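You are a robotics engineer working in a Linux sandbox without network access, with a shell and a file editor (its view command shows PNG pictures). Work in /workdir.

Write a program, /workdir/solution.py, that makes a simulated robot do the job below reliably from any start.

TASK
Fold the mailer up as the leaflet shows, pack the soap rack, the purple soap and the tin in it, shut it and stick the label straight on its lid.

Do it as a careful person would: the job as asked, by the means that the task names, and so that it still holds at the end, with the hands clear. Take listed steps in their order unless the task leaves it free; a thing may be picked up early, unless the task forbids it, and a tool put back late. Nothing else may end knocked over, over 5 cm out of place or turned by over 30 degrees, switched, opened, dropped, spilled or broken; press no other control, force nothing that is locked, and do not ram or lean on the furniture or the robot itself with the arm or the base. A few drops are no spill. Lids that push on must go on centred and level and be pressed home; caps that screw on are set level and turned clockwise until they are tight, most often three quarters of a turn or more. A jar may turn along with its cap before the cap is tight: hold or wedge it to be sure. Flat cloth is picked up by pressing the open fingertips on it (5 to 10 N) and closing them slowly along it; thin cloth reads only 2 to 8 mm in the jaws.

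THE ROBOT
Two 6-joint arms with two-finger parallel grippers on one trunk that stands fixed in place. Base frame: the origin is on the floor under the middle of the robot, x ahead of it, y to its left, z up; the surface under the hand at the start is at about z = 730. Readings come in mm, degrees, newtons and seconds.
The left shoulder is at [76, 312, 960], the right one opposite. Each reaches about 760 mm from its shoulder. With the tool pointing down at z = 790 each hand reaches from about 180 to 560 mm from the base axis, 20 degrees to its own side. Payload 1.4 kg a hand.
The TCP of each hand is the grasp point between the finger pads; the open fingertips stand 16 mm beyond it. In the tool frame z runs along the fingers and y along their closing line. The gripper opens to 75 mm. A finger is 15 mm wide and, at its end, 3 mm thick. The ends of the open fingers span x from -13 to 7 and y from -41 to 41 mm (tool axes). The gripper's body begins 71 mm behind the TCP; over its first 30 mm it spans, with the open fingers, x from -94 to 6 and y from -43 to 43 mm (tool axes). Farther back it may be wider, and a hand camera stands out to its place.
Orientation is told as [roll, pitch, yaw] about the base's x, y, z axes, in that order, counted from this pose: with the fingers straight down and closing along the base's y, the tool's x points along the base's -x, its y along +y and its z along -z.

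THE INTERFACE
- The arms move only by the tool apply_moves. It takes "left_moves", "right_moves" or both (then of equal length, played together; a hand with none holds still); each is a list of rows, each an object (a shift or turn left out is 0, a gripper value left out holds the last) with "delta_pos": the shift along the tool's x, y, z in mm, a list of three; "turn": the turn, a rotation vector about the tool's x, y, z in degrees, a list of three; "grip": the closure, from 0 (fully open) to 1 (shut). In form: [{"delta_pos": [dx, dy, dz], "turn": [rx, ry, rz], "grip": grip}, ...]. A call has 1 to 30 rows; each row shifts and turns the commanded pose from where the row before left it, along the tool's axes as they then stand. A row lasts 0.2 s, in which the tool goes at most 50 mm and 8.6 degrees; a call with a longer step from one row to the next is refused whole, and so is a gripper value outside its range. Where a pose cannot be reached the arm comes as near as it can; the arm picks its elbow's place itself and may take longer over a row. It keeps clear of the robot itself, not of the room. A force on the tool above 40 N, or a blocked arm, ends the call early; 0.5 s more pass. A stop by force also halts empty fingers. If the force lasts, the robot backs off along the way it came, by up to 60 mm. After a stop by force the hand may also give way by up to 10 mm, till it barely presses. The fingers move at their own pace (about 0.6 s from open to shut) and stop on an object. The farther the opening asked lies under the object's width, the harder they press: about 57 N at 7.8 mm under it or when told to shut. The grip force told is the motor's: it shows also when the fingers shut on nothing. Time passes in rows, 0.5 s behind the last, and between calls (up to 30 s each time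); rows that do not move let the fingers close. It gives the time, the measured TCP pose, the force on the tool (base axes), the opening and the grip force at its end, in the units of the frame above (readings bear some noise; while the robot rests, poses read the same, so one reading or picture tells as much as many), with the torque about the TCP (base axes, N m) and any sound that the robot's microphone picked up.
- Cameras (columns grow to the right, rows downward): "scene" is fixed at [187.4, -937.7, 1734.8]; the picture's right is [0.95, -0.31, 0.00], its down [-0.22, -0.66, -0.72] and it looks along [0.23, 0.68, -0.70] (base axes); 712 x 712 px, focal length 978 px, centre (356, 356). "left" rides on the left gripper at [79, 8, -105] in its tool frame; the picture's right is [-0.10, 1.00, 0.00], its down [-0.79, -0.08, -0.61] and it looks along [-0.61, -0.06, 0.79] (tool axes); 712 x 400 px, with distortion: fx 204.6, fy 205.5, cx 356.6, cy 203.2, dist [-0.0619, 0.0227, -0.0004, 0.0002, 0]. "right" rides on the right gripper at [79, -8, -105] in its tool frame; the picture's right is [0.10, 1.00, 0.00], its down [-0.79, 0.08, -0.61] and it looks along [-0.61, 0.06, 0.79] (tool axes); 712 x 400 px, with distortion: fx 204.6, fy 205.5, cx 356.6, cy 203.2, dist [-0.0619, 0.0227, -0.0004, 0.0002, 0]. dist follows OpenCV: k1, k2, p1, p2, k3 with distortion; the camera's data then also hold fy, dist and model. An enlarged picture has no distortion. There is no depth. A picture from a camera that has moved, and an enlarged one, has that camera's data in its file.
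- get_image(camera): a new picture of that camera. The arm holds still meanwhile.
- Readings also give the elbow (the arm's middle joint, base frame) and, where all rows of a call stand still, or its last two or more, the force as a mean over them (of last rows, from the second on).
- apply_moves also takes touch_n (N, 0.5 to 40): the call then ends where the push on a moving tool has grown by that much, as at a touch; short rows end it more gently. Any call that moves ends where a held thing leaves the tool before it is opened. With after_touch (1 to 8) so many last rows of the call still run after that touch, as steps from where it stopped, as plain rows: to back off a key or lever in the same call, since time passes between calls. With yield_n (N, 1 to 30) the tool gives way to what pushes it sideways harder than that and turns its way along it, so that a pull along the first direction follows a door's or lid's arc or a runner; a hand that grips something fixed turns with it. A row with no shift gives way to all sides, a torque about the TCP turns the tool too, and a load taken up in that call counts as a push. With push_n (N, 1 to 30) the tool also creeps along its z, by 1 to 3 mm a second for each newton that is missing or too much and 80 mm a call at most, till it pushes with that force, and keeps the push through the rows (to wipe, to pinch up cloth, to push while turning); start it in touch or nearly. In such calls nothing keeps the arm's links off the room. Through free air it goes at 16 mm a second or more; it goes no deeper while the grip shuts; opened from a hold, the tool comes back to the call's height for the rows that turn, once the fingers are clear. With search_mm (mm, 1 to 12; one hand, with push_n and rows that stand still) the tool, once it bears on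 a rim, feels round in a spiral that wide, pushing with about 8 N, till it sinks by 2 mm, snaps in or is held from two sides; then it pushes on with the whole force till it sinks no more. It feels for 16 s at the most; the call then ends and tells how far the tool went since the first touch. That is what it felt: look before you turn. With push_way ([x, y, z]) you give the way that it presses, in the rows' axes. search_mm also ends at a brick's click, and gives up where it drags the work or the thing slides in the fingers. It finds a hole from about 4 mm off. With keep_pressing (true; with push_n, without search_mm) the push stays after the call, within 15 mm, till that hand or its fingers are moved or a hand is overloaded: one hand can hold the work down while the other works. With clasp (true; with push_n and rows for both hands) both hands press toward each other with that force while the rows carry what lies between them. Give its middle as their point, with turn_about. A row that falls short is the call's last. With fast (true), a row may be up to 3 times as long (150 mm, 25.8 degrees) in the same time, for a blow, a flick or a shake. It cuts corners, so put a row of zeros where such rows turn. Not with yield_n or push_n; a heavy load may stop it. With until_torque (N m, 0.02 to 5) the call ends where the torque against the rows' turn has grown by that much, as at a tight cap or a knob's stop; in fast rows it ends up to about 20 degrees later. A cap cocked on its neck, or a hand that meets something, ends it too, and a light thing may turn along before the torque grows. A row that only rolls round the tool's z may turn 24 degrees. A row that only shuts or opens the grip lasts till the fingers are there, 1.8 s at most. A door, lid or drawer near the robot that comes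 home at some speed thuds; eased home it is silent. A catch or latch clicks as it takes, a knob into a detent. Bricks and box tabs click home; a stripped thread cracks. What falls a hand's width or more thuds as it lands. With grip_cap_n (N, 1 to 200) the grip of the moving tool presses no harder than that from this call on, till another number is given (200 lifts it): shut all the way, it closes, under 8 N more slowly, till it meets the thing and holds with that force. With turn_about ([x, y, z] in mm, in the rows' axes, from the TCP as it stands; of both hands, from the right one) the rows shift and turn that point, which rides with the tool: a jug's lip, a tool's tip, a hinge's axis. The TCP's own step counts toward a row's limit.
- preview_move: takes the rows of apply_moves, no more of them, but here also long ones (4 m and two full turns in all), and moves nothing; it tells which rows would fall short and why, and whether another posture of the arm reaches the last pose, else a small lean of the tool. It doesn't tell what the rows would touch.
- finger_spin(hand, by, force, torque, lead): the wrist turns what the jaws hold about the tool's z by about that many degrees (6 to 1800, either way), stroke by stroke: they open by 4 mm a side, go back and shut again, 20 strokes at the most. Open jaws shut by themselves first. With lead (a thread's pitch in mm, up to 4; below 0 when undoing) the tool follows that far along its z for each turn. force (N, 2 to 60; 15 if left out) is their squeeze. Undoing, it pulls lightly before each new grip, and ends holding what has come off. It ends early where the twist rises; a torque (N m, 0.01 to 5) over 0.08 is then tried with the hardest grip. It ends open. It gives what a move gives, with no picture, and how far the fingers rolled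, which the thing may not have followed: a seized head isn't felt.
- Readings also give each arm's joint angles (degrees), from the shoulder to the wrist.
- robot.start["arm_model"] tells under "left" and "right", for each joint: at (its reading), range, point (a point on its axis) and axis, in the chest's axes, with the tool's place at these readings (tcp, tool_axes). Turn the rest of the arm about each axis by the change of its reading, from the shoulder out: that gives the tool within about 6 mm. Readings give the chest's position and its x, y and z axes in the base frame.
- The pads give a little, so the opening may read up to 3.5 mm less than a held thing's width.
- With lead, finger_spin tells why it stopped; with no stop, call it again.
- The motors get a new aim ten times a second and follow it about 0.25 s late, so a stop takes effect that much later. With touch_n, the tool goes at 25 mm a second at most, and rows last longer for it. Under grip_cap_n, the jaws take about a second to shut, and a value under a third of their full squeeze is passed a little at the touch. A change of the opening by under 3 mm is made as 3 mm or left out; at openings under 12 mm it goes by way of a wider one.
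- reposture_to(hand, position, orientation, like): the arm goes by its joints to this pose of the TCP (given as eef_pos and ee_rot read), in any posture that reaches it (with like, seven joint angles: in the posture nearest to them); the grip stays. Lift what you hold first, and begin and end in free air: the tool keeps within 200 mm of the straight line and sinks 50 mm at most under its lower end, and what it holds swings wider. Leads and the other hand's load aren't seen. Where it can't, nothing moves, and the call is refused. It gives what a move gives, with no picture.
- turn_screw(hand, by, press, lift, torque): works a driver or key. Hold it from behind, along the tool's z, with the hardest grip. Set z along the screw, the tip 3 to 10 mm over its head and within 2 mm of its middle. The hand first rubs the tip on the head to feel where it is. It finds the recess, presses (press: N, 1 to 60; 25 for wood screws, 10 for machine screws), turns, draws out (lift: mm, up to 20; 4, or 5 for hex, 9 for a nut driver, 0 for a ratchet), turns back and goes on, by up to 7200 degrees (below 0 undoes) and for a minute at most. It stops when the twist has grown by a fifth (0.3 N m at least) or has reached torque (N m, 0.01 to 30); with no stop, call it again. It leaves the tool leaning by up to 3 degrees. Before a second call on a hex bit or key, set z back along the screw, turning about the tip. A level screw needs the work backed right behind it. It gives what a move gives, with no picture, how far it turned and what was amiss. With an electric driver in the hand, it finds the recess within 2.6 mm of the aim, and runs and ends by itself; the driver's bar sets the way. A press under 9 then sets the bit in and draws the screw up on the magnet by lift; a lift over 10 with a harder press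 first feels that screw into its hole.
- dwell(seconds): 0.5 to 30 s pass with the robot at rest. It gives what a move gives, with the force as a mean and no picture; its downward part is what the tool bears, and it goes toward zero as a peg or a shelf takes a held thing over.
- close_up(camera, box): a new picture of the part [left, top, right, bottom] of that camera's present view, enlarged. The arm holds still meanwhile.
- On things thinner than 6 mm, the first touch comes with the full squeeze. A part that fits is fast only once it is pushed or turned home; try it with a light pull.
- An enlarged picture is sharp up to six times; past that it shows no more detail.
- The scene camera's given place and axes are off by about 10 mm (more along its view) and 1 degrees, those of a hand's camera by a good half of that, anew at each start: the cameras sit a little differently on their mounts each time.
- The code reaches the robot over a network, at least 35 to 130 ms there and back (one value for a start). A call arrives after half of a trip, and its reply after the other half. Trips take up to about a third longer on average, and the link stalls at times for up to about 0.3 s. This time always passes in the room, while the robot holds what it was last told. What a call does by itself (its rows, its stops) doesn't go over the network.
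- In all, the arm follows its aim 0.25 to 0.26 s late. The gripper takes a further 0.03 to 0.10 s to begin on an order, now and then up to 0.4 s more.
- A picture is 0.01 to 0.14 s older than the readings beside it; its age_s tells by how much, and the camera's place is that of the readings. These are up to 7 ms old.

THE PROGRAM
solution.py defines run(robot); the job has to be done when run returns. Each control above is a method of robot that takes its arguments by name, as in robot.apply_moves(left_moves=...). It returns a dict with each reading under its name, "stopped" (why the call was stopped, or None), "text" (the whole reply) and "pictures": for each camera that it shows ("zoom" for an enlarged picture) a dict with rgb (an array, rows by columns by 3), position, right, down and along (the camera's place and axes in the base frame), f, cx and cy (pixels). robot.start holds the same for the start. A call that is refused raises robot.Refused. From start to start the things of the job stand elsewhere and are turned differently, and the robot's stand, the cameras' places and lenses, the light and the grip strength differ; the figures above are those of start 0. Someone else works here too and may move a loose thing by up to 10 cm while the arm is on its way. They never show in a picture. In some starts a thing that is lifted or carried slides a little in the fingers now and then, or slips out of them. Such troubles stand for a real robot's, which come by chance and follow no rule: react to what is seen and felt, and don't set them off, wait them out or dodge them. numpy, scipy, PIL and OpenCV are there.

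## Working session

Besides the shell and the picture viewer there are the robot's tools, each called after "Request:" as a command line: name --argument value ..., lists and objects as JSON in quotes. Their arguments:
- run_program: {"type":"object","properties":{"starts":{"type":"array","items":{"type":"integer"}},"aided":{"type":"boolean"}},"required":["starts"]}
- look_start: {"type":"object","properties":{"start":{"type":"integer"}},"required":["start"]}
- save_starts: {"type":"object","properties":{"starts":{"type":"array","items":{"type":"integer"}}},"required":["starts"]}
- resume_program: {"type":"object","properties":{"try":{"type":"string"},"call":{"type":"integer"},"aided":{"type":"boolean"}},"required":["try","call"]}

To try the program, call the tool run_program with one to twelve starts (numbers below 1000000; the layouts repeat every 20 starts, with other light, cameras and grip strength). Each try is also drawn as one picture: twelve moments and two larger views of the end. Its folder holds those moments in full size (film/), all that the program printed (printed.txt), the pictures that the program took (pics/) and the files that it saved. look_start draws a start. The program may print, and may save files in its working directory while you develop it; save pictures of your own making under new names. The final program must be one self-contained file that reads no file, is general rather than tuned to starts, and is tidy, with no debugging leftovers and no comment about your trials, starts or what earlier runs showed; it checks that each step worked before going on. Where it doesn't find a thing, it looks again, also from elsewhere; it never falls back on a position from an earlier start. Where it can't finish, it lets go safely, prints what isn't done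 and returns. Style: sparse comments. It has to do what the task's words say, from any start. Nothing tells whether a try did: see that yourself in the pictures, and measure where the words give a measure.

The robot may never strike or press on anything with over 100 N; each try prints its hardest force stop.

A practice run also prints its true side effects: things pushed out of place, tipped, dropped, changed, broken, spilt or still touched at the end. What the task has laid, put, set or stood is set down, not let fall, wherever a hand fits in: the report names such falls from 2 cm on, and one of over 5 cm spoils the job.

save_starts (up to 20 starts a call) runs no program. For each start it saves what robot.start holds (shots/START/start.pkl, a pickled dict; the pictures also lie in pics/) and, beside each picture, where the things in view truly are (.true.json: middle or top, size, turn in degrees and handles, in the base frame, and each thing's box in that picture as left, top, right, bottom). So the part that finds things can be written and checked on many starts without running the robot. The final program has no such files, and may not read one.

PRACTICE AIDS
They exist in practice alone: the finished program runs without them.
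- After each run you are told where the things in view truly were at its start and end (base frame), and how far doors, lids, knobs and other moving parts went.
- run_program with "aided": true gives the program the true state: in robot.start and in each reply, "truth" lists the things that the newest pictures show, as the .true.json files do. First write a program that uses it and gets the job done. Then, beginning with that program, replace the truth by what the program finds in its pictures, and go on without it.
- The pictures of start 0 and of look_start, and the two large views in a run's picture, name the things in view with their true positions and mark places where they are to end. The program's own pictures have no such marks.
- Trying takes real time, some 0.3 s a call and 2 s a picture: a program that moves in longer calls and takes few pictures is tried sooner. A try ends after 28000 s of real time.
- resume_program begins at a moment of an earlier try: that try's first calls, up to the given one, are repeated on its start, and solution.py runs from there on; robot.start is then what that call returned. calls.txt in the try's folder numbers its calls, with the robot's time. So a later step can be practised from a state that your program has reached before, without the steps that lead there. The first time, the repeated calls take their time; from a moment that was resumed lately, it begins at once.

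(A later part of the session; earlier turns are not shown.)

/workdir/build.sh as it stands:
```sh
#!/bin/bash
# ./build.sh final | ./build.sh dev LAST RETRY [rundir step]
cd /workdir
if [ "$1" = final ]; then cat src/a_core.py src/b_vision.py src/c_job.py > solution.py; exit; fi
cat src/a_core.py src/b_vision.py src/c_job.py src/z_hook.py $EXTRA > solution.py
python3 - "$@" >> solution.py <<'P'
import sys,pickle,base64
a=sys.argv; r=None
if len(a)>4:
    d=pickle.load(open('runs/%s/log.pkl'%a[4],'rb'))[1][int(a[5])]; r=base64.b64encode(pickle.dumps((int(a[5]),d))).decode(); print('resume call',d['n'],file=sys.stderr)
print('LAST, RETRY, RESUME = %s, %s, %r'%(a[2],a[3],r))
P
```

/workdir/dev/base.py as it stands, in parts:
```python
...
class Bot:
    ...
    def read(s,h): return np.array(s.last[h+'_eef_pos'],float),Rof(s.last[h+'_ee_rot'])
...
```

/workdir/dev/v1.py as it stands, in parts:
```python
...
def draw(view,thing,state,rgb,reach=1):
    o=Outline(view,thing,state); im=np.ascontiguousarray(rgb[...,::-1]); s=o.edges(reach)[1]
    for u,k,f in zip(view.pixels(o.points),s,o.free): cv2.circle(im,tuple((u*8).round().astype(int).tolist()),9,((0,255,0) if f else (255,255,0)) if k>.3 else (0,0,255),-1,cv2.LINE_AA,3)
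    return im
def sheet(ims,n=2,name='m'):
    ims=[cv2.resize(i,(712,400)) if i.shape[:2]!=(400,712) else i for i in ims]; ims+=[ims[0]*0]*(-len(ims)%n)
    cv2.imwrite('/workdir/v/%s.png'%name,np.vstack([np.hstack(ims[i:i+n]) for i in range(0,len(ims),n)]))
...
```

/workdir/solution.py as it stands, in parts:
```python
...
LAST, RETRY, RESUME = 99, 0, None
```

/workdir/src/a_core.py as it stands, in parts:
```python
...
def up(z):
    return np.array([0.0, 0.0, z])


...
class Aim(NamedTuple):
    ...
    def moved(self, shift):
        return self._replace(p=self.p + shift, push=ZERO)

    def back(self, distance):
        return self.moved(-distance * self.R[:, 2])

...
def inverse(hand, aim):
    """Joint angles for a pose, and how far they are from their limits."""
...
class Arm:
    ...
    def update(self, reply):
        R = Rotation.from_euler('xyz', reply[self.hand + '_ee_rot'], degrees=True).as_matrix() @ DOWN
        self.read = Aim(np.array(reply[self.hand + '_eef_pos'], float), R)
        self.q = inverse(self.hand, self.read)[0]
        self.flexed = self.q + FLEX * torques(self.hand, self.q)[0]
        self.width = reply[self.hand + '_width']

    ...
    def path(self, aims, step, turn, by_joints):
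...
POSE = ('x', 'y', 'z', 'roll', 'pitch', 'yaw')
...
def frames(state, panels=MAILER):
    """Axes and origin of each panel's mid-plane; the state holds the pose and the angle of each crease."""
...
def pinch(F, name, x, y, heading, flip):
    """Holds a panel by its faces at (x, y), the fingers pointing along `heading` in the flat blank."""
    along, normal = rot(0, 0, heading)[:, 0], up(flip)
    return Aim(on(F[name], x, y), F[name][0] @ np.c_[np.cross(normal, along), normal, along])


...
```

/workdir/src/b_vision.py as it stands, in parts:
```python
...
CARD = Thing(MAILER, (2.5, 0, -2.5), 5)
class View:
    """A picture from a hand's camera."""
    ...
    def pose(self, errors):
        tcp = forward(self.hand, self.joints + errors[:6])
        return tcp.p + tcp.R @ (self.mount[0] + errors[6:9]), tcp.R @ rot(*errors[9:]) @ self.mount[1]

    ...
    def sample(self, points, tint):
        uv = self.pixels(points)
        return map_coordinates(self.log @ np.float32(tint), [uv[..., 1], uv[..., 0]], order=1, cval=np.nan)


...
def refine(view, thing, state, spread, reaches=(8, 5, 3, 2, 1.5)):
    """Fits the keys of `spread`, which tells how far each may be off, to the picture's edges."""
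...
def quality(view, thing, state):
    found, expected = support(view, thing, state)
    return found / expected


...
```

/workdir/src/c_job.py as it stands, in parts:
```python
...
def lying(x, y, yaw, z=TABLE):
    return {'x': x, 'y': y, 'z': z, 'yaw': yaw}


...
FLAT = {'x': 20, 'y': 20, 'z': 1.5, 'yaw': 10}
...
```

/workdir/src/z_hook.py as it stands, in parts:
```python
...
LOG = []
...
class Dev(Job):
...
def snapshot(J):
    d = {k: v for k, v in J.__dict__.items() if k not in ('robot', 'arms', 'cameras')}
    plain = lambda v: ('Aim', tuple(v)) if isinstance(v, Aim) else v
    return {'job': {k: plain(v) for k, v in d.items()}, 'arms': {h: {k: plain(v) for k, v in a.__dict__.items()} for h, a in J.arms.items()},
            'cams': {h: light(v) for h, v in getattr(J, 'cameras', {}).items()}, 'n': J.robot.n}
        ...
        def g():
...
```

Request:
run_program --starts '[1,9]' --aided true

```text
start 1: the program crashed; ended at 66 s after 33 calls; force stops 0; side effects: none; picture: runs/064_start1/film.png
truly, at the start (base frame, mm): mailer middle [452.0, -55.0, 731.0], turned -89.0 degrees; soap rack middle [564.0, 272.0, 750.0], turned -83.0 degrees; mailer inside top [456.0, -55.0, 733.0], turned -89.0 degrees; purple soap middle [397.0, 243.0, 750.0], turned -76.0 degrees; tin middle [480.0, 258.0, 750.0], turned -90.0 degrees; label middle [453.0, -390.0, 806.0], turned -90.0 degrees; mailer right front ear middle [375.0, -157.0, 731.0], turned to -0.0 degrees (shut 90.0, open 0.0); mailer front wall middle [372.0, -57.0, 731.0], turned to -0.0 degrees (shut 90.0, open 0.0); mailer right outer wall middle [454.0, -173.0, 731.0], turned to -0.0 degrees (shut 90.0, open 0.0); mailer right wall top middle [455.0, -211.0,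 731.0], turned to -0.0 degrees (shut 90.0, open 0.0); mailer left front ear middle [371.0, 43.0, 731.0], turned to -0.0 degrees (shut 90.0, open 0.0); mailer right inner wall middle [456.0, -248.0, 731.0], turned to -0.0 degrees (shut 90.0, open 0.0); mailer right back ear middle [532.0, -154.0, 731.0], turned to 0.0 degrees (shut 90.0, open 0.0); mailer back wall middle [532.0, -54.0, 731.0], turned to -0.0 degrees (shut 90.0, open 0.0); mailer left outer wall middle [449.0, 63.0, 731.0], turned to -0.0 degrees (shut 90.0, open 0.0); mailer left wall top middle [449.0, 100.0, 731.0], turned to 0.0 degrees (shut 90.0, open 0.0)
truly, at the end (base frame, mm): mailer middle [452.0, -55.0, 731.0], turned -89.0 degrees; soap rack middle [564.0, 272.0, 750.0], turned -83.0 degrees; mailer inside top [456.0, -55.0, 733.0], turned -89.0 degrees; purple soap middle [397.0, 243.0, 750.0], turned -76.0 degrees; tin middle [480.0, 258.0, 750.0], turned -90.0 degrees; label middle [453.0, -390.0, 806.0], turned -90.0 degrees; label feeder middle [490.0, -390.0, 767.0], turned -90.0 degrees; mailer right inner wall middle [456.0, -248.0, 731.0], turned to -0.0 degrees (shut 90.0, open 0.0); order board middle [480.0, 258.0, 736.0], turned -80.0 degrees; mailer right front ear middle [375.0, -157.0, 731.0], turned to -0.0 degrees (shut 90.0, open 0.0); mailer right wall top middle [455.0, -211.0, 731.0], turned to -0.0 degrees (shut 90.0, open 0.0); mailer right outer wall middle [454.0, -173.0, 731.0], turned to -0.0 degrees (shut 90.0, open 0.0); mailer left inner wall middle [448.0, 137.0, 731.0], turned to 0.0 degrees (shut 90.0, open 0.0); mailer left wall top middle [449.0, 100.0, 731.0], turned to 0.0 degrees (shut 90.0, open 0.0); mailer front wall middle [372.0, -57.0,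 731.0], turned to -0.0 degrees (shut 90.0, open 0.0); mailer right back ear middle [532.0, -154.0, 731.0], turned to 0.0 degrees (shut 90.0, open 0.0)
truly, parts that move: mailer right front ear turns from 90 (shut) to 0 (open) degrees: -0 at the start, -0 to -0 on the way, -0 at the end; mailer front wall turns from 90 (shut) to 0 (open) degrees: -0 at the start, -0 to -0 on the way, -0 at the end; mailer right outer wall turns from 90 (shut) to 0 (open) degrees: -0 at the start, -0 to -0 on the way, -0 at the end; mailer right wall top turns from 90 (shut) to 0 (open) degrees: -0 at the start, -0 to -0 on the way, -0 at the end; mailer left front ear turns from 90 (shut) to 0 (open) degrees: -0 at the start, -0 to -0 on the way, -0 at the end; mailer right inner wall turns from 90 (shut) to 0 (open) degrees: -0 at the start, -0 to -0 on the way, -0 at the end; mailer right back ear turns from 90 (shut) to 0 (open) degrees: 0 at the start, 0 to 0 on the way, 0 at the end; mailer back wall turns from 90 (shut) to 0 (open) degrees: -0 at the start, -0 to -0 on the way, -0 at the end
0 [33] 66s finding the blank: 452,-55,1 t0
Traceback (most recent call last):
  File "solution.py", line 1302, in run
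    for p in J.plan()[first:]: p[1]()
                               ~~~~^^
  File "solution.py", line 1296, in g
    pickle.dump((LOG, SNAP), open('log.pkl', 'wb'))
    ~~~~~~~~~~~^^^^^^^^^^^^^^^^^^^^^^^^^^^^^^^^^^^^
AttributeError: Can't get local object 'run.<locals>.<lambda>'

start 9: the program crashed; ended at 67 s after 33 calls; force stops 0; side effects: none; picture: runs/064_start9/film.png
truly, at the start (base frame, mm): mailer middle [428.0, -51.0, 731.0], turned -129.0 degrees; soap rack middle [531.0, 275.0, 750.0], turned -82.0 degrees; mailer inside top [431.0, -53.0, 733.0], turned -129.0 degrees; purple soap middle [364.0, 243.0, 750.0], turned -75.0 degrees; tin middle [448.0, 259.0, 750.0], turned -89.0 degrees; label middle [453.0, -390.0, 806.0], turned -90.0 degrees; order board middle [448.0, 259.0, 736.0], turned -79.0 degrees; mailer left front ear middle [430.0, 76.0, 731.0], turned to -0.0 degrees (shut 90.0, open 0.0); mailer front wall middle [366.0, -1.0, 731.0], turned to -0.0 degrees (shut 90.0, open 0.0); mailer left wall top middle [526.0, 71.0, 731.0], turned to -0.0 degrees (shut 90.0, open 0.0); mailer left outer wall middle [502.0, 41.0, 731.0], turned to -0.0 degrees (shut 90.0, open 0.0); mailer left inner wall middle [549.0, 99.0, 731.0], turned to -0.0 degrees (shut 90.0, open 0.0); label feeder middle [490.0, -390.0, 767.0], turned -90.0 degrees; mailer right inner wall middle [308.0, -201.0, 731.0], turned to -0.0 degrees (shut 90.0, open 0.0); mailer right front ear middle [305.0, -80.0, 731.0], turned to -0.0 degrees (shut 90.0, open 0.0); mailer left back ear middle [552.0, -22.0, 731.0], turned to 0.0 degrees (shut 90.0, open 0.0)
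truly, at the end (base frame, mm): mailer middle [428.0, -51.0, 731.0], turned -129.0 degrees; soap rack middle [531.0, 275.0, 750.0], turned -82.0 degrees; mailer inside top [431.0, -53.0, 733.0], turned -129.0 degrees; purple soap middle [364.0, 243.0, 750.0], turned -75.0 degrees; tin middle [448.0, 259.0, 750.0], turned -89.0 degrees; label middle [453.0, -390.0, 806.0], turned -90.0 degrees; mailer right inner wall middle [308.0, -201.0, 731.0], turned to -0.0 degrees (shut 90.0, open 0.0); mailer right wall top middle [331.0, -173.0, 731.0], turned to -0.0 degrees (shut 90.0, open 0.0); order board middle [448.0, 259.0, 736.0], turned -79.0 degrees; label feeder middle [490.0, -390.0, 767.0], turned -90.0 degrees; mailer right outer wall middle [354.0, -143.0, 731.0], turned to -0.0 degrees (shut 90.0, open 0.0); mailer right back ear middle [427.0, -178.0, 731.0], turned to 0.0 degrees (shut 90.0, open 0.0); mailer right lid wing middle [490.0, -225.0, 731.0], turned to 0.0 degrees (shut 90.0, open 0.0); mailer right front ear middle [305.0, -80.0, 731.0], turned to -0.0 degrees (shut 90.0, open 0.0); mailer left front ear middle [430.0, 76.0, 731.0], turned to -0.0 degrees (shut 90.0, open 0.0); mailer back wall middle [491.0, -101.0, 731.0], turned to -0.0 degrees (shut 90.0, open 0.0)
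truly, parts that move: mailer left front ear turns from 90 (shut) to 0 (open) degrees: -0 at the start, -0 to -0 on the way, -0 at the end; mailer front wall turns from 90 (shut) to 0 (open) degrees: -0 at the start, -0 to -0 on the way, -0 at the end; mailer left wall top turns from 90 (shut) to 0 (open) degrees: -0 at the start, -0 to -0 on the way, -0 at the end; mailer left outer wall turns from 90 (shut) to 0 (open) degrees: -0 at the start, -0 to -0 on the way, -0 at the end; mailer left inner wall turns from 90 (shut) to 0 (open) degrees: -0 at the start, -0 to -0 on the way, -0 at the end; mailer right inner wall turns from 90 (shut) to 0 (open) degrees: -0 at the start, -0 to -0 on the way, -0 at the end; mailer right front ear turns from 90 (shut) to 0 (open) degrees: -0 at the start, -0 to -0 on the way, -0 at the end; mailer left back ear turns from 90 (shut) to 0 (open) degrees: 0 at the start, 0 to 0 on the way, 0 at the end
0 [33] 67s finding the blank: 428,-51,-39 t0
Traceback (most recent call last):
  File "solution.py", line 1302, in run
    for p in J.plan()[first:]: p[1]()
                               ~~~~^^
  File "solution.py", line 1296, in g
    pickle.dump((LOG, SNAP), open('log.pkl', 'wb'))
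    ~~~~~~~~~~~^^^^^^^^^^^^^^^^^^^^^^^^^^^^^^^^^^^^
AttributeError: Can't get local object 'run.<locals>.<lambda>'
```

```bash
cd /workdir && sed -i "s/if k not in ('robot', 'arms', 'cameras')/if k not in ('robot', 'arms', 'cameras', 'plan')/" src/z_hook.py && ./build.sh dev 99 0
```

```text
(no output)
```

Request:
run_program --starts '[1]' --aided true

```text
start 1: the program ran to its end; ended at 295 s after 181 calls; force stops 0; side effects: sp box front is still touched; picture: runs/065_start1/film.png
truly, at the start (base frame, mm): mailer middle [452.0, -55.0, 731.0], turned -89.0 degrees; soap rack middle [564.0, 272.0, 750.0], turned -83.0 degrees; mailer inside top [456.0, -55.0, 733.0], turned -89.0 degrees; purple soap middle [397.0, 243.0, 750.0], turned -76.0 degrees; tin middle [480.0, 258.0, 750.0], turned -90.0 degrees; label middle [453.0, -390.0, 806.0], turned -90.0 degrees; mailer right front ear middle [375.0, -157.0, 731.0], turned to -0.0 degrees (shut 90.0, open 0.0); mailer front wall middle [372.0, -57.0, 731.0], turned to -0.0 degrees (shut 90.0, open 0.0); mailer right outer wall middle [454.0, -173.0, 731.0], turned to -0.0 degrees (shut 90.0, open 0.0); mailer right wall top middle [455.0, -211.0, 731.0], turned to -0.0 degrees (shut 90.0, open 0.0); mailer left front ear middle [371.0, 43.0, 731.0], turned to -0.0 degrees (shut 90.0, open 0.0); mailer right inner wall middle [456.0, -248.0, 731.0], turned to -0.0 degrees (shut 90.0, open 0.0); mailer right back ear middle [532.0, -154.0, 731.0], turned to 0.0 degrees (shut 90.0, open 0.0); mailer back wall middle [532.0, -54.0, 731.0], turned to -0.0 degrees (shut 90.0, open 0.0); mailer left outer wall middle [449.0, 63.0, 731.0], turned to -0.0 degrees (shut 90.0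, open 0.0); mailer left wall top middle [449.0, 100.0, 731.0], turned to 0.0 degrees (shut 90.0, open 0.0)
truly, at the end (base frame, mm): mailer middle [378.0, -84.0, 732.0], turned -76.0 degrees; soap rack middle [564.0, 272.0, 750.0], turned -83.0 degrees; mailer inside top [381.0, -83.0, 733.0], turned -76.0 degrees; purple soap middle [397.0, 243.0, 750.0], turned -76.0 degrees; tin middle [480.0, 258.0, 750.0], turned -90.0 degrees; label middle [453.0, -390.0, 806.0], turned -90.0 degrees; mailer left lid wing middle [415.0, 25.0, 840.0], turned to -1.8 degrees (shut 90.0, open 0.0); mailer front wall middle [333.0, -95.0, 766.0], turned to 88.9 degrees (shut 90.0, open 0.0); mailer right front ear middle [356.0, -192.0, 764.0], turned to -1.1 degrees (shut 90.0, open 0.0); mailer left wall top middle [358.0, -6.0, 801.0], turned to 88.3 degrees (shut 90.0, open 0.0); mailer left back ear middle [383.0, 0.0, 764.0], turned to 89.4 degrees (shut 90.0, open 0.0); mailer right outer wall middle [405.0, -198.0, 732.0], turned to 0.6 degrees (shut 90.0, open 0.0); mailer back wall middle [422.0, -73.0, 766.0], turned to 90.1 degrees (shut 90.0, open 0.0); mailer lid middle [438.0, -69.0, 841.0], turned to -22.8 degrees (shut 90.0, open 0.0); mailer left outer wall middle [358.0, -3.0, 766.0], turned to 89.6 degrees (shut 90.0, open 0.0); mailer right back ear middle [446.0, -170.0, 764.0], turned to -1.2 degrees (shut 90.0, open 0.0)
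truly, parts that move: mailer right front ear turns from 90 (shut) to 0 (open) degrees: -0 at the start, -10.5 to 0.8 on the way, -1.1 at the end; mailer front wall turns from 90 (shut) to 0 (open) degrees: -0 at the start, -10.2 to 140.4 on the way, 88.9 at the end; mailer right outer wall turns from 90 (shut) to 0 (open) degrees: -0 at the start, -1.9 to 3.1 on the way, 0.6 at the end; mailer right wall top turns from 90 (shut) to 0 (open) degrees: -0 at the start, -0 to 3.2 on the way, 1.2 at the end; mailer left front ear turns from 90 (shut) to 0 (open) degrees: -0 at the start, -1.2 to 135.1 on the way, 89.4 at the end; mailer right inner wall turns from 90 (shut) to 0 (open) degrees: -0 at the start, -0 to 1.1 on the way, 1.1 at the end; mailer right back ear turns from 90 (shut) to 0 (open) degrees: 0 at the start, -1.3 to 0 on the way, -1.2 at the end; mailer back wall turns from 90 (shut) to 0 (open) degrees: -0 at the start, -1.7 to 136.1 on the way, 90.1 at the end
0 [33] 65s finding the blank: 452,-55,1 t0
  [35] q0.99 d+3,+5,+0.7
  [44] q0.84 d-0,+1,+0.4
1 [44] 86s  the blank to the edge: 321,-76,-1 t0
2 [51] 102s picking the blank up: 318,-75,0 t12 LW24 L5
3 [58] 118s aking it in both hands: 435,-67,29 t30
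  [97] q0.81 d+2,+3,-0.3 BW70/68 L-22/-21
4 [97] 173s he front and back wall: 400,-78,0 t0 BW68 L-21
  swept left front ear 148 75.4
  [117] q0.81 d+4,+4,+0.5 LFE77/75
5 [117] 198s the left front ear: 400,-79,-1 t0 LFE75 BW68 L-21
  swept left back ear 157 80.9
  [137] q0.77 d+4,+4,-0.1 BW59/58 LBE83/81
6 [137] 224s the left back ear: 399,-78,0 t0 LFE75 BW58 LBE81
  [153] STOP stopped in row 5 (left hand): the held thing left the tool; the comman
  [153] heard: click
7 [159] 258s the left wall: 400,-76,0 t0 BW58 LT81 LI99
  [166] q0.75 d+3,+3,-0.1 BW59/58
8 [166] 271s evelling the left wall: 401,-76,0 t0 BW58 LT93 LI86
  [173] q0.76 d+3,+2,+0.6
9 [173] 279s e lid to the left hand: 378,-84,13 t0 BW58 LT93 LI86
  !! Setback out of reach
10 [181] 295s locking the back wall: 378,-84,14 t0 L-23
END out of reach
```

```bash
cd /workdir && cat > dev/lv.py <<'E'
"""python3 dev/lv.py RUN n1 n2 ... : draw logged fits"""
exec(open('/workdir/dev/v1.py').read().split("if __name__")[0]); exec(open('/workdir/src/c_job.py').read())
import glob
def load(run):
    L,S=pickle.load(open('/workdir/runs/%s/log.pkl'%run,'rb'))
    return L,S
def getview(run,e):
    f=[x for x in glob.glob('/workdir/runs/%s/pics/*.png'%run) if int(x.split('/')[-1].split('_')[0])==e['n']]
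    v=View.__new__(View); v.__dict__.update(e['view']); v.rgb=cv2.imread(f[0])[...,::-1]; v.log=np.log(cv2.GaussianBlur(v.rgb.astype('f4'),(0,0),.8)+8); return v
if __name__=='__main__':
    L,S=load(sys.argv[1]); ims=[]
    if len(sys.argv)==2: print([(e['n'],e['by']) for e in L]); print(S[max(S)]['job']['edge'],{h:a['errors'] for h,a in S[max(S)]['arms'].items()})
    for n in map(int,sys.argv[2:]):
        e=[e for e in L if e['n']==n][0]; v=getview(sys.argv[1],e); ims.append(draw(v,CARD,e['out'][0] if 'out' in e else e['box'],v.rgb))
    if ims: sheet(ims)
E
python3 dev/lv.py 065_start1; tail -9 runs/065_start1/calls.txt; python3 dev/lv.py 065_start1 44 53 97 117 137 173
```

```text
[(3, 'calibrate'), (5, 'calibrate'), (7, 'calibrate'), (9, 'calibrate'), (11, 'calibrate'), (13, 'calibrate'), (15, 'calibrate'), (19, 'calibrate'), (21, 'calibrate'), (23, 'calibrate'), (25, 'calibrate'), (27, 'calibrate'), (29, 'calibrate'), (31, 'calibrate'), (35, 'look'), (37, 'confirm'), (44, 'look'), (54, 'hand_over'), (97, 'look'), (117, 'look'), (137, 'look'), (166, 'look'), (173, 'look')]
(np.float64(283.6449807617676), np.float64(0.5)) {'left': array([-0.47, -0.27, -0.37,  0.2 , -0.04,  0.42, -2.35,  5.66,  2.33,  0.15,  0.36, -0.14]), 'right': array([ 0.86, -0.89,  0.09, -0.96,  1.69,  1.01, -3.24, -2.01,  4.  , -0.26,  0.42,  0.11])}
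173 278.8 s close_up
174 283.2 s apply_moves
175 285.1 s apply_moves
176 286.7 s apply_moves
177 289.5 s apply_moves
178 290.8 s apply_moves
179 292.2 s apply_moves
180 293.1 s apply_moves
181 294.7 s apply_movesTraceback (most recent call last):
  File "/workdir/dev/lv.py", line 14, in <module>
    e=[e for e in L if e['n']==n][0]; v=getview(sys.argv[1],e); ims.append(draw(v,CARD,e['out'][0] if 'out' in e else e['box'],v.rgb))
                                        ~~~~~~~^^^^^^^^^^^^^^^
  File "/workdir/dev/lv.py", line 9, in getview
    v=View.__new__(View); v.__dict__.update(e['view']); v.rgb=cv2.imread(f[0])[...,::-1]; v.log=np.log(cv2.GaussianBlur(v.rgb.astype('f4'),(0,0),.8)+8); return v
                                                                         ~^^^
IndexError: list index out of range
```

View /workdir/v/m.png

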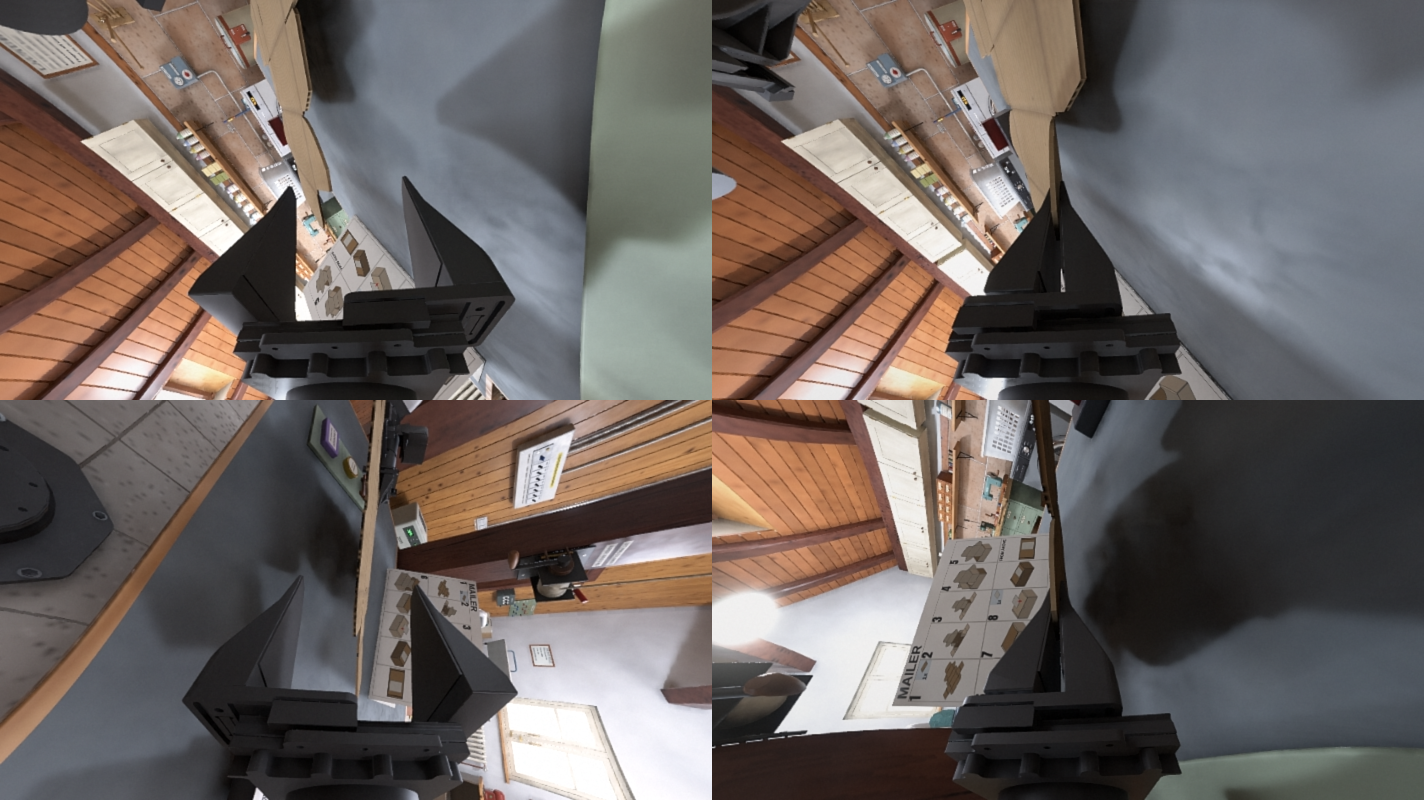

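```bash
cd /workdir && ls runs/065_start1/pics/*.png | xargs -n1 basename | tr '\n' ' '; python3 - <<'E'
p='/workdir/dev/lv.py'; s=open(p).read()
s=s.replace("""    return L,S
""","""    fs=sorted([x for x in glob.glob('/workdir/runs/%s/pics/*.png'%run) if '/000_' not in x],key=lambda x:int(x.split('/')[-1].split('_')[0]))
    assert len(fs)>=len(L),(len(fs),len(L))
    for e,f in zip(L,fs[len(fs)-len(L):]): e['file']=f
    return L,S
""").replace("""    f=[x for x in glob.glob('/workdir/runs/%s/pics/*.png'%run) if int(x.split('/')[-1].split('_')[0])==e['n']]
""","""    f=[e['file']]
""").replace("    L,S=load(sys.argv[1]); ims=[]","    L,S=load(sys.argv[1]); ims=[]; import os; os.path.exists('/workdir/v/m.png') and os.remove('/workdir/v/m.png')")
open(p,'w').write(s)
E
python3 dev/lv.py 065_start1 44 54 97 117 137 173
```

```text
000_left.png 000_right.png 000_scene.png 004_left.png 007_left.png 009_left.png 012_left.png 015_left.png 017_left.png 020_left.png 025_right.png 028_right.png 030_right.png 033_right.png 035_right.png 038_right.png 040_right.png 046_zoom.png 048_right.png 057_zoom.png 071_right.png 121_zoom.png 144_zoom.png 166_zoom.png 198_zoom.png 206_zoom.png 
```

View /workdir/v/m.png

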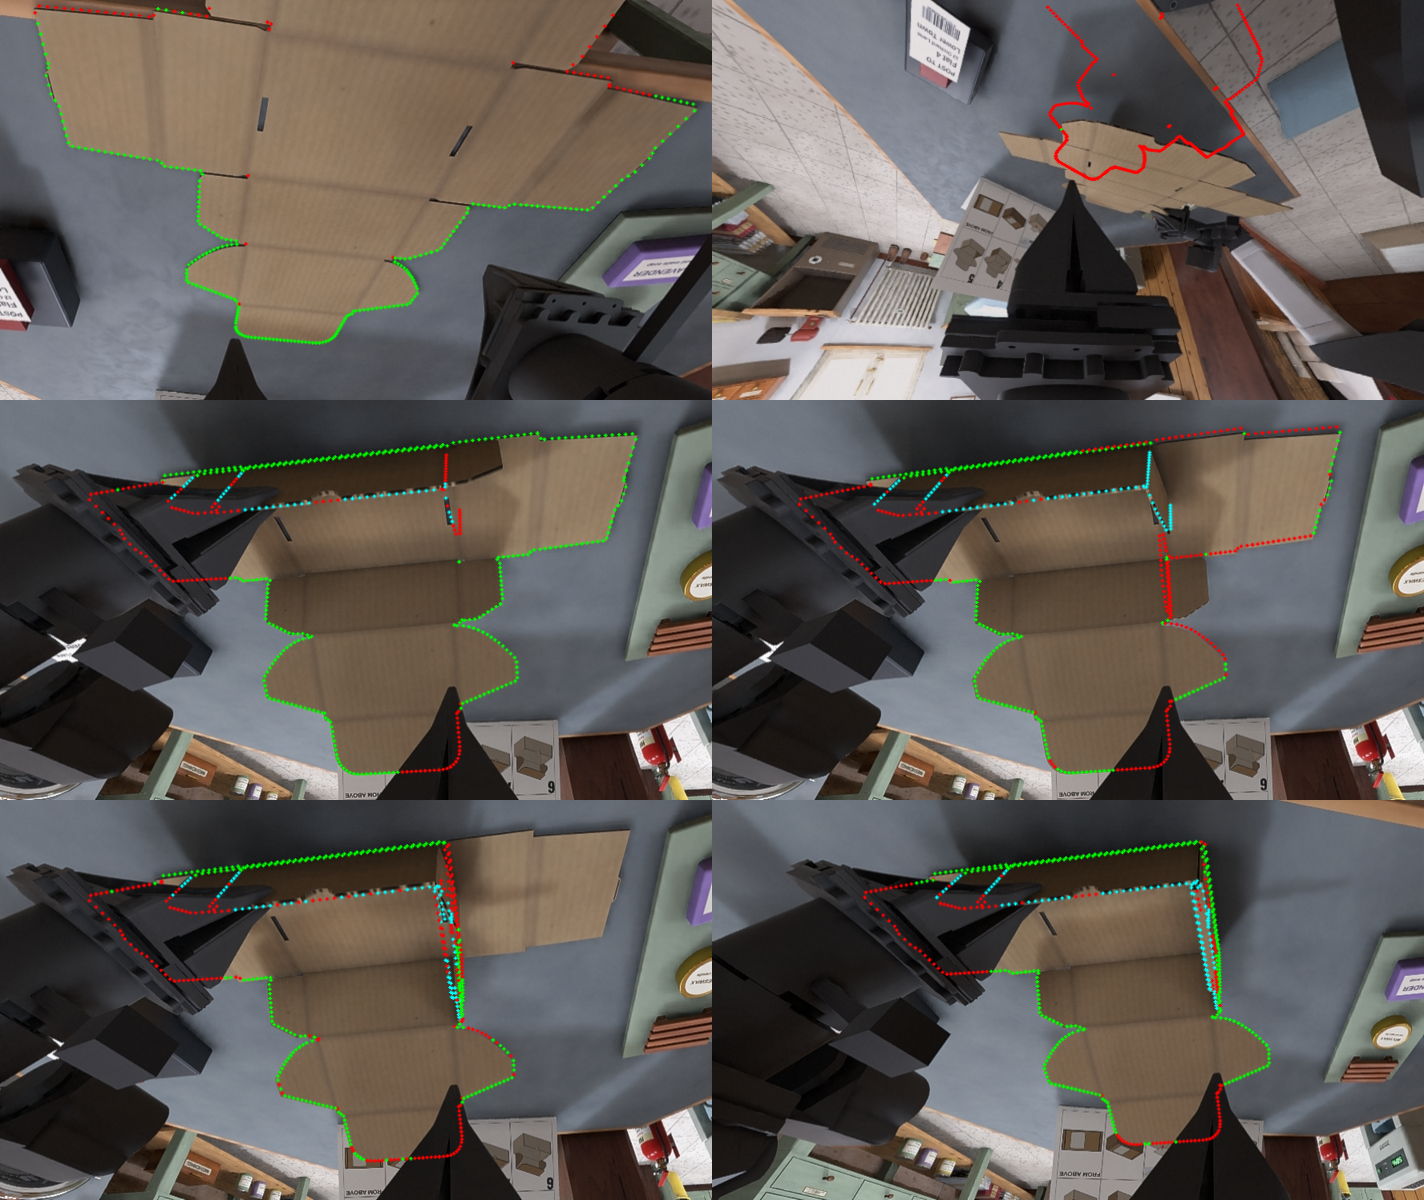

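```bash
cd /workdir && cat > dev/q3.py <<'E'
exec(open('/workdir/dev/lv.py').read().split("if __name__=='__main__':\n    L,S")[0])
L,S=load('065_start1'); b=S[10]['job']['box']; print({k:round(v,1) for k,v in b.items()}); print(S[4]['job']['grasps'])
for head in (-113,-120):
  w=lambda k:pinch(frames({**b,'back':k}),'left wing',160,107,head,-1)
  for a in (w(58).back(75).moved(up(25)),w(58).back(45),w(58),w(75),w(92),w(88).back(55),w(88).back(60).moved(up(40)),w(88).back(45).moved([-30,0,30])): q,m=inverse('left',a); print(q,round(m))
e=L[0]; v=getview('',e); v.p,v.R=v.pose(S[1]['arms']['left']['errors'])
x=np.arange(262,292,1.); y=np.arange(-150,150,5.); P=np.stack(np.broadcast_arrays(x[:,None]-y*np.tan(np.radians(.5)),y,730.),-1)
for t in ((1,0,-1),(.33,.33,.33)): print(np.c_[x,np.nanmean(v.sample(P,t),1)].T[1])
E
python3 dev/q3.py
```

```text
{'x': np.float64(381.5), 'y': np.float64(-81.6), 'z': 730.0, 'yaw': np.float64(13.6), 'front': 88, 'back': np.float64(58.7), 'lid': np.float64(-20.8), 'flap': np.float64(-1.3), 'left wing': np.float64(-0.4), 'right wing': np.float64(0.1), 'left front ear': 90, 'left back ear': 90, 'left outer': 90, 'left top': 90, 'left inner': 90}
{'left': ('left wing', np.float64(166.49407011691846), np.float64(110.34885456970734), np.float64(-97.00675800808607), -1), 'right': ('front', -100, -45, 32, 1)}
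[  3.08  60.    66.24  63.27  13.52 -44.86] 12
[  6.65  59.16  75.9   39.53  13.39 -29.51] 11
[11.97 57.18 84.86 12.06 14.85 -8.41] 13
[ 14.88  43.05 104.23  -3.89  22.93 -13.12] 21
[ 19.22  31.46 121.64 -19.55  32.25 -18.53] 30
[ 10.69  28.58 117.91   0.29  25.3  -29.59] 23
[  9.99  22.75 114.77  10.52  24.92 -30.97] 23
[ 13.12  19.74 124.7   -1.72  26.7  -25.07] 25
[  4.45  71.44  40.95  88.74  18.57 -55.67] -1
[  7.78  68.62  53.74  68.99  17.64 -45.39] 16
[ 12.8   64.07  66.    45.29  17.34 -28.63] 15
[ 15.9   45.19  93.68  18.62  25.77 -25.6 ] 24
[ 20.54  31.06 114.68  -2.1   35.81 -26.35] 34
[ 12.46  29.4  108.98  18.01  30.02 -37.39] 28
[ 11.82  24.76 104.92  27.75  29.76 -38.57] 28
[ 14.87  20.84 115.74  16.13  31.05 -33.1 ] 29
[ 0.03  0.03  0.04  0.04  0.05  0.05  0.06  0.06  0.1   0.19  0.35  0.48  0.51  0.52  0.53  0.53  0.52  0.52  0.52  0.5   0.45  0.35  0.2   0.04 -0.06 -0.11 -0.12 -0.12 -0.12 -0.12]
[4.62 4.62 4.62 4.61 4.63 4.66 4.68 4.68 4.68 4.65 4.61 4.7  4.84 4.91 4.92 4.92 4.92 4.92 4.93 4.93 4.94 4.91 4.84 4.76 4.74 4.74 4.74 4.75 4.75 4.75]
```

```bash
cd /workdir && cat > dev/q4.py <<'E'
exec(open('/workdir/dev/lv.py').read().split("if __name__=='__main__':\n    L,S")[0])
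run=sys.argv[1]; L,S=load(run); b=S[1]['job']['box']; E={h:a['errors'] for h,a in S[1]['arms'].items()}; P=np.load('/workdir/dev/poses.npy')[int(run.split('start')[1])%20]
print('gauge',b['x']-P[0],b['y']-P[1],b['yaw']-np.degrees(P[2]))
for e in L:
    if e['by']=='calibrate' or e['step'].startswith('drawing') and e['by']=='look':
        v=getview('',e); v.p,v.R=v.pose(E[v.hand]); g=e['out'][0] if 'out' in e else b
        st=refine(v,CARD,lying(g['x'],g['y'],g['yaw']),{'x': 60, 'y': 60, 'z': 40, 'roll': 10, 'pitch': 10, 'yaw': 15},(8,5,3,2,1.5,1))
        s2=refine(v,CARD,lying(g['x'],g['y'],g['yaw']),FLAT); t=e['view']['true']
        print(e['n'],v.hand,np.array([st[k]-t.get(k,730*(k=='z')) for k in POSE]),'%.2f'%quality(v,CARD,st),np.array([s2[k]-t.get(k,730) for k in FLAT]))
E
python3 dev/q4.py 065_start1
```

```text
gauge 0.9688289448756677 2.0206384836389617 0.5133805711409427
3 left [ 1.19  2.81  0.53 -0.07  0.29  0.48] 0.80 [1.3  2.62 0.21 0.51]
5 left [-0.36  1.2   1.18  0.04  0.08  0.05] 0.76 [-0.37  1.33  0.76  0.02]
7 left [ 1.46 -0.7  -1.8  -0.32 -0.24  1.24] 0.76 [ 1.55  1.28 -0.33  1.  ]
9 left [ 0.83  3.26 -2.75  0.19  0.17  0.67] 0.80 [ 0.34  3.82 -2.65  0.86]
11 left [-0.64  0.97 -0.    0.11 -0.16  0.06] 0.85 [-0.57  1.04  0.39  0.08]
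13 left [ 0.61  0.44  3.45 -0.38 -0.03  0.7 ] 0.87 [ 1.73 -0.15  2.49  1.1 ]
15 left [ 1.68  2.27 -1.09  0.02  0.08  0.67] 0.79 [ 1.61  2.3  -1.07  0.66]
19 right [-0.2   1.69 -0.02  0.04  0.1   0.75] 0.81 [-0.21  1.76 -0.09  0.72]
21 right [0.68 1.4  0.62 0.06 0.1  0.5 ] 0.86 [0.85 1.39 0.14 0.49]
23 right [-0.54  1.04 -2.18 -0.18  0.05  0.66] 0.81 [-0.64  0.81 -1.9   0.68]
25 right [ 1.6   2.81  0.04  0.13 -0.03  0.54] 0.98 [ 1.81  3.1  -0.04  0.44]
27 right [-0.03  1.04 -0.28  0.04  0.11  0.67] 0.85 [-0.24  1.21 -0.31  0.61]
29 right [-0.11  2.1   1.1   0.09  0.05  0.88] 0.75 [-0.14  2.15  0.78  0.88]
31 right [ 1.12  2.23  0.13  0.12 -0.09  0.5 ] 0.62 [0.9  1.94 0.42 0.47]
35 left [-121.51  -25.96   -2.      0.43    0.56   -1.57] 0.06 [-121.6   -21.11   -0.01   -2.92]
44 right [-0.45  0.87  1.29  0.03  0.16  0.38] 0.84 [-0.26  0.9   0.65  0.39]
```

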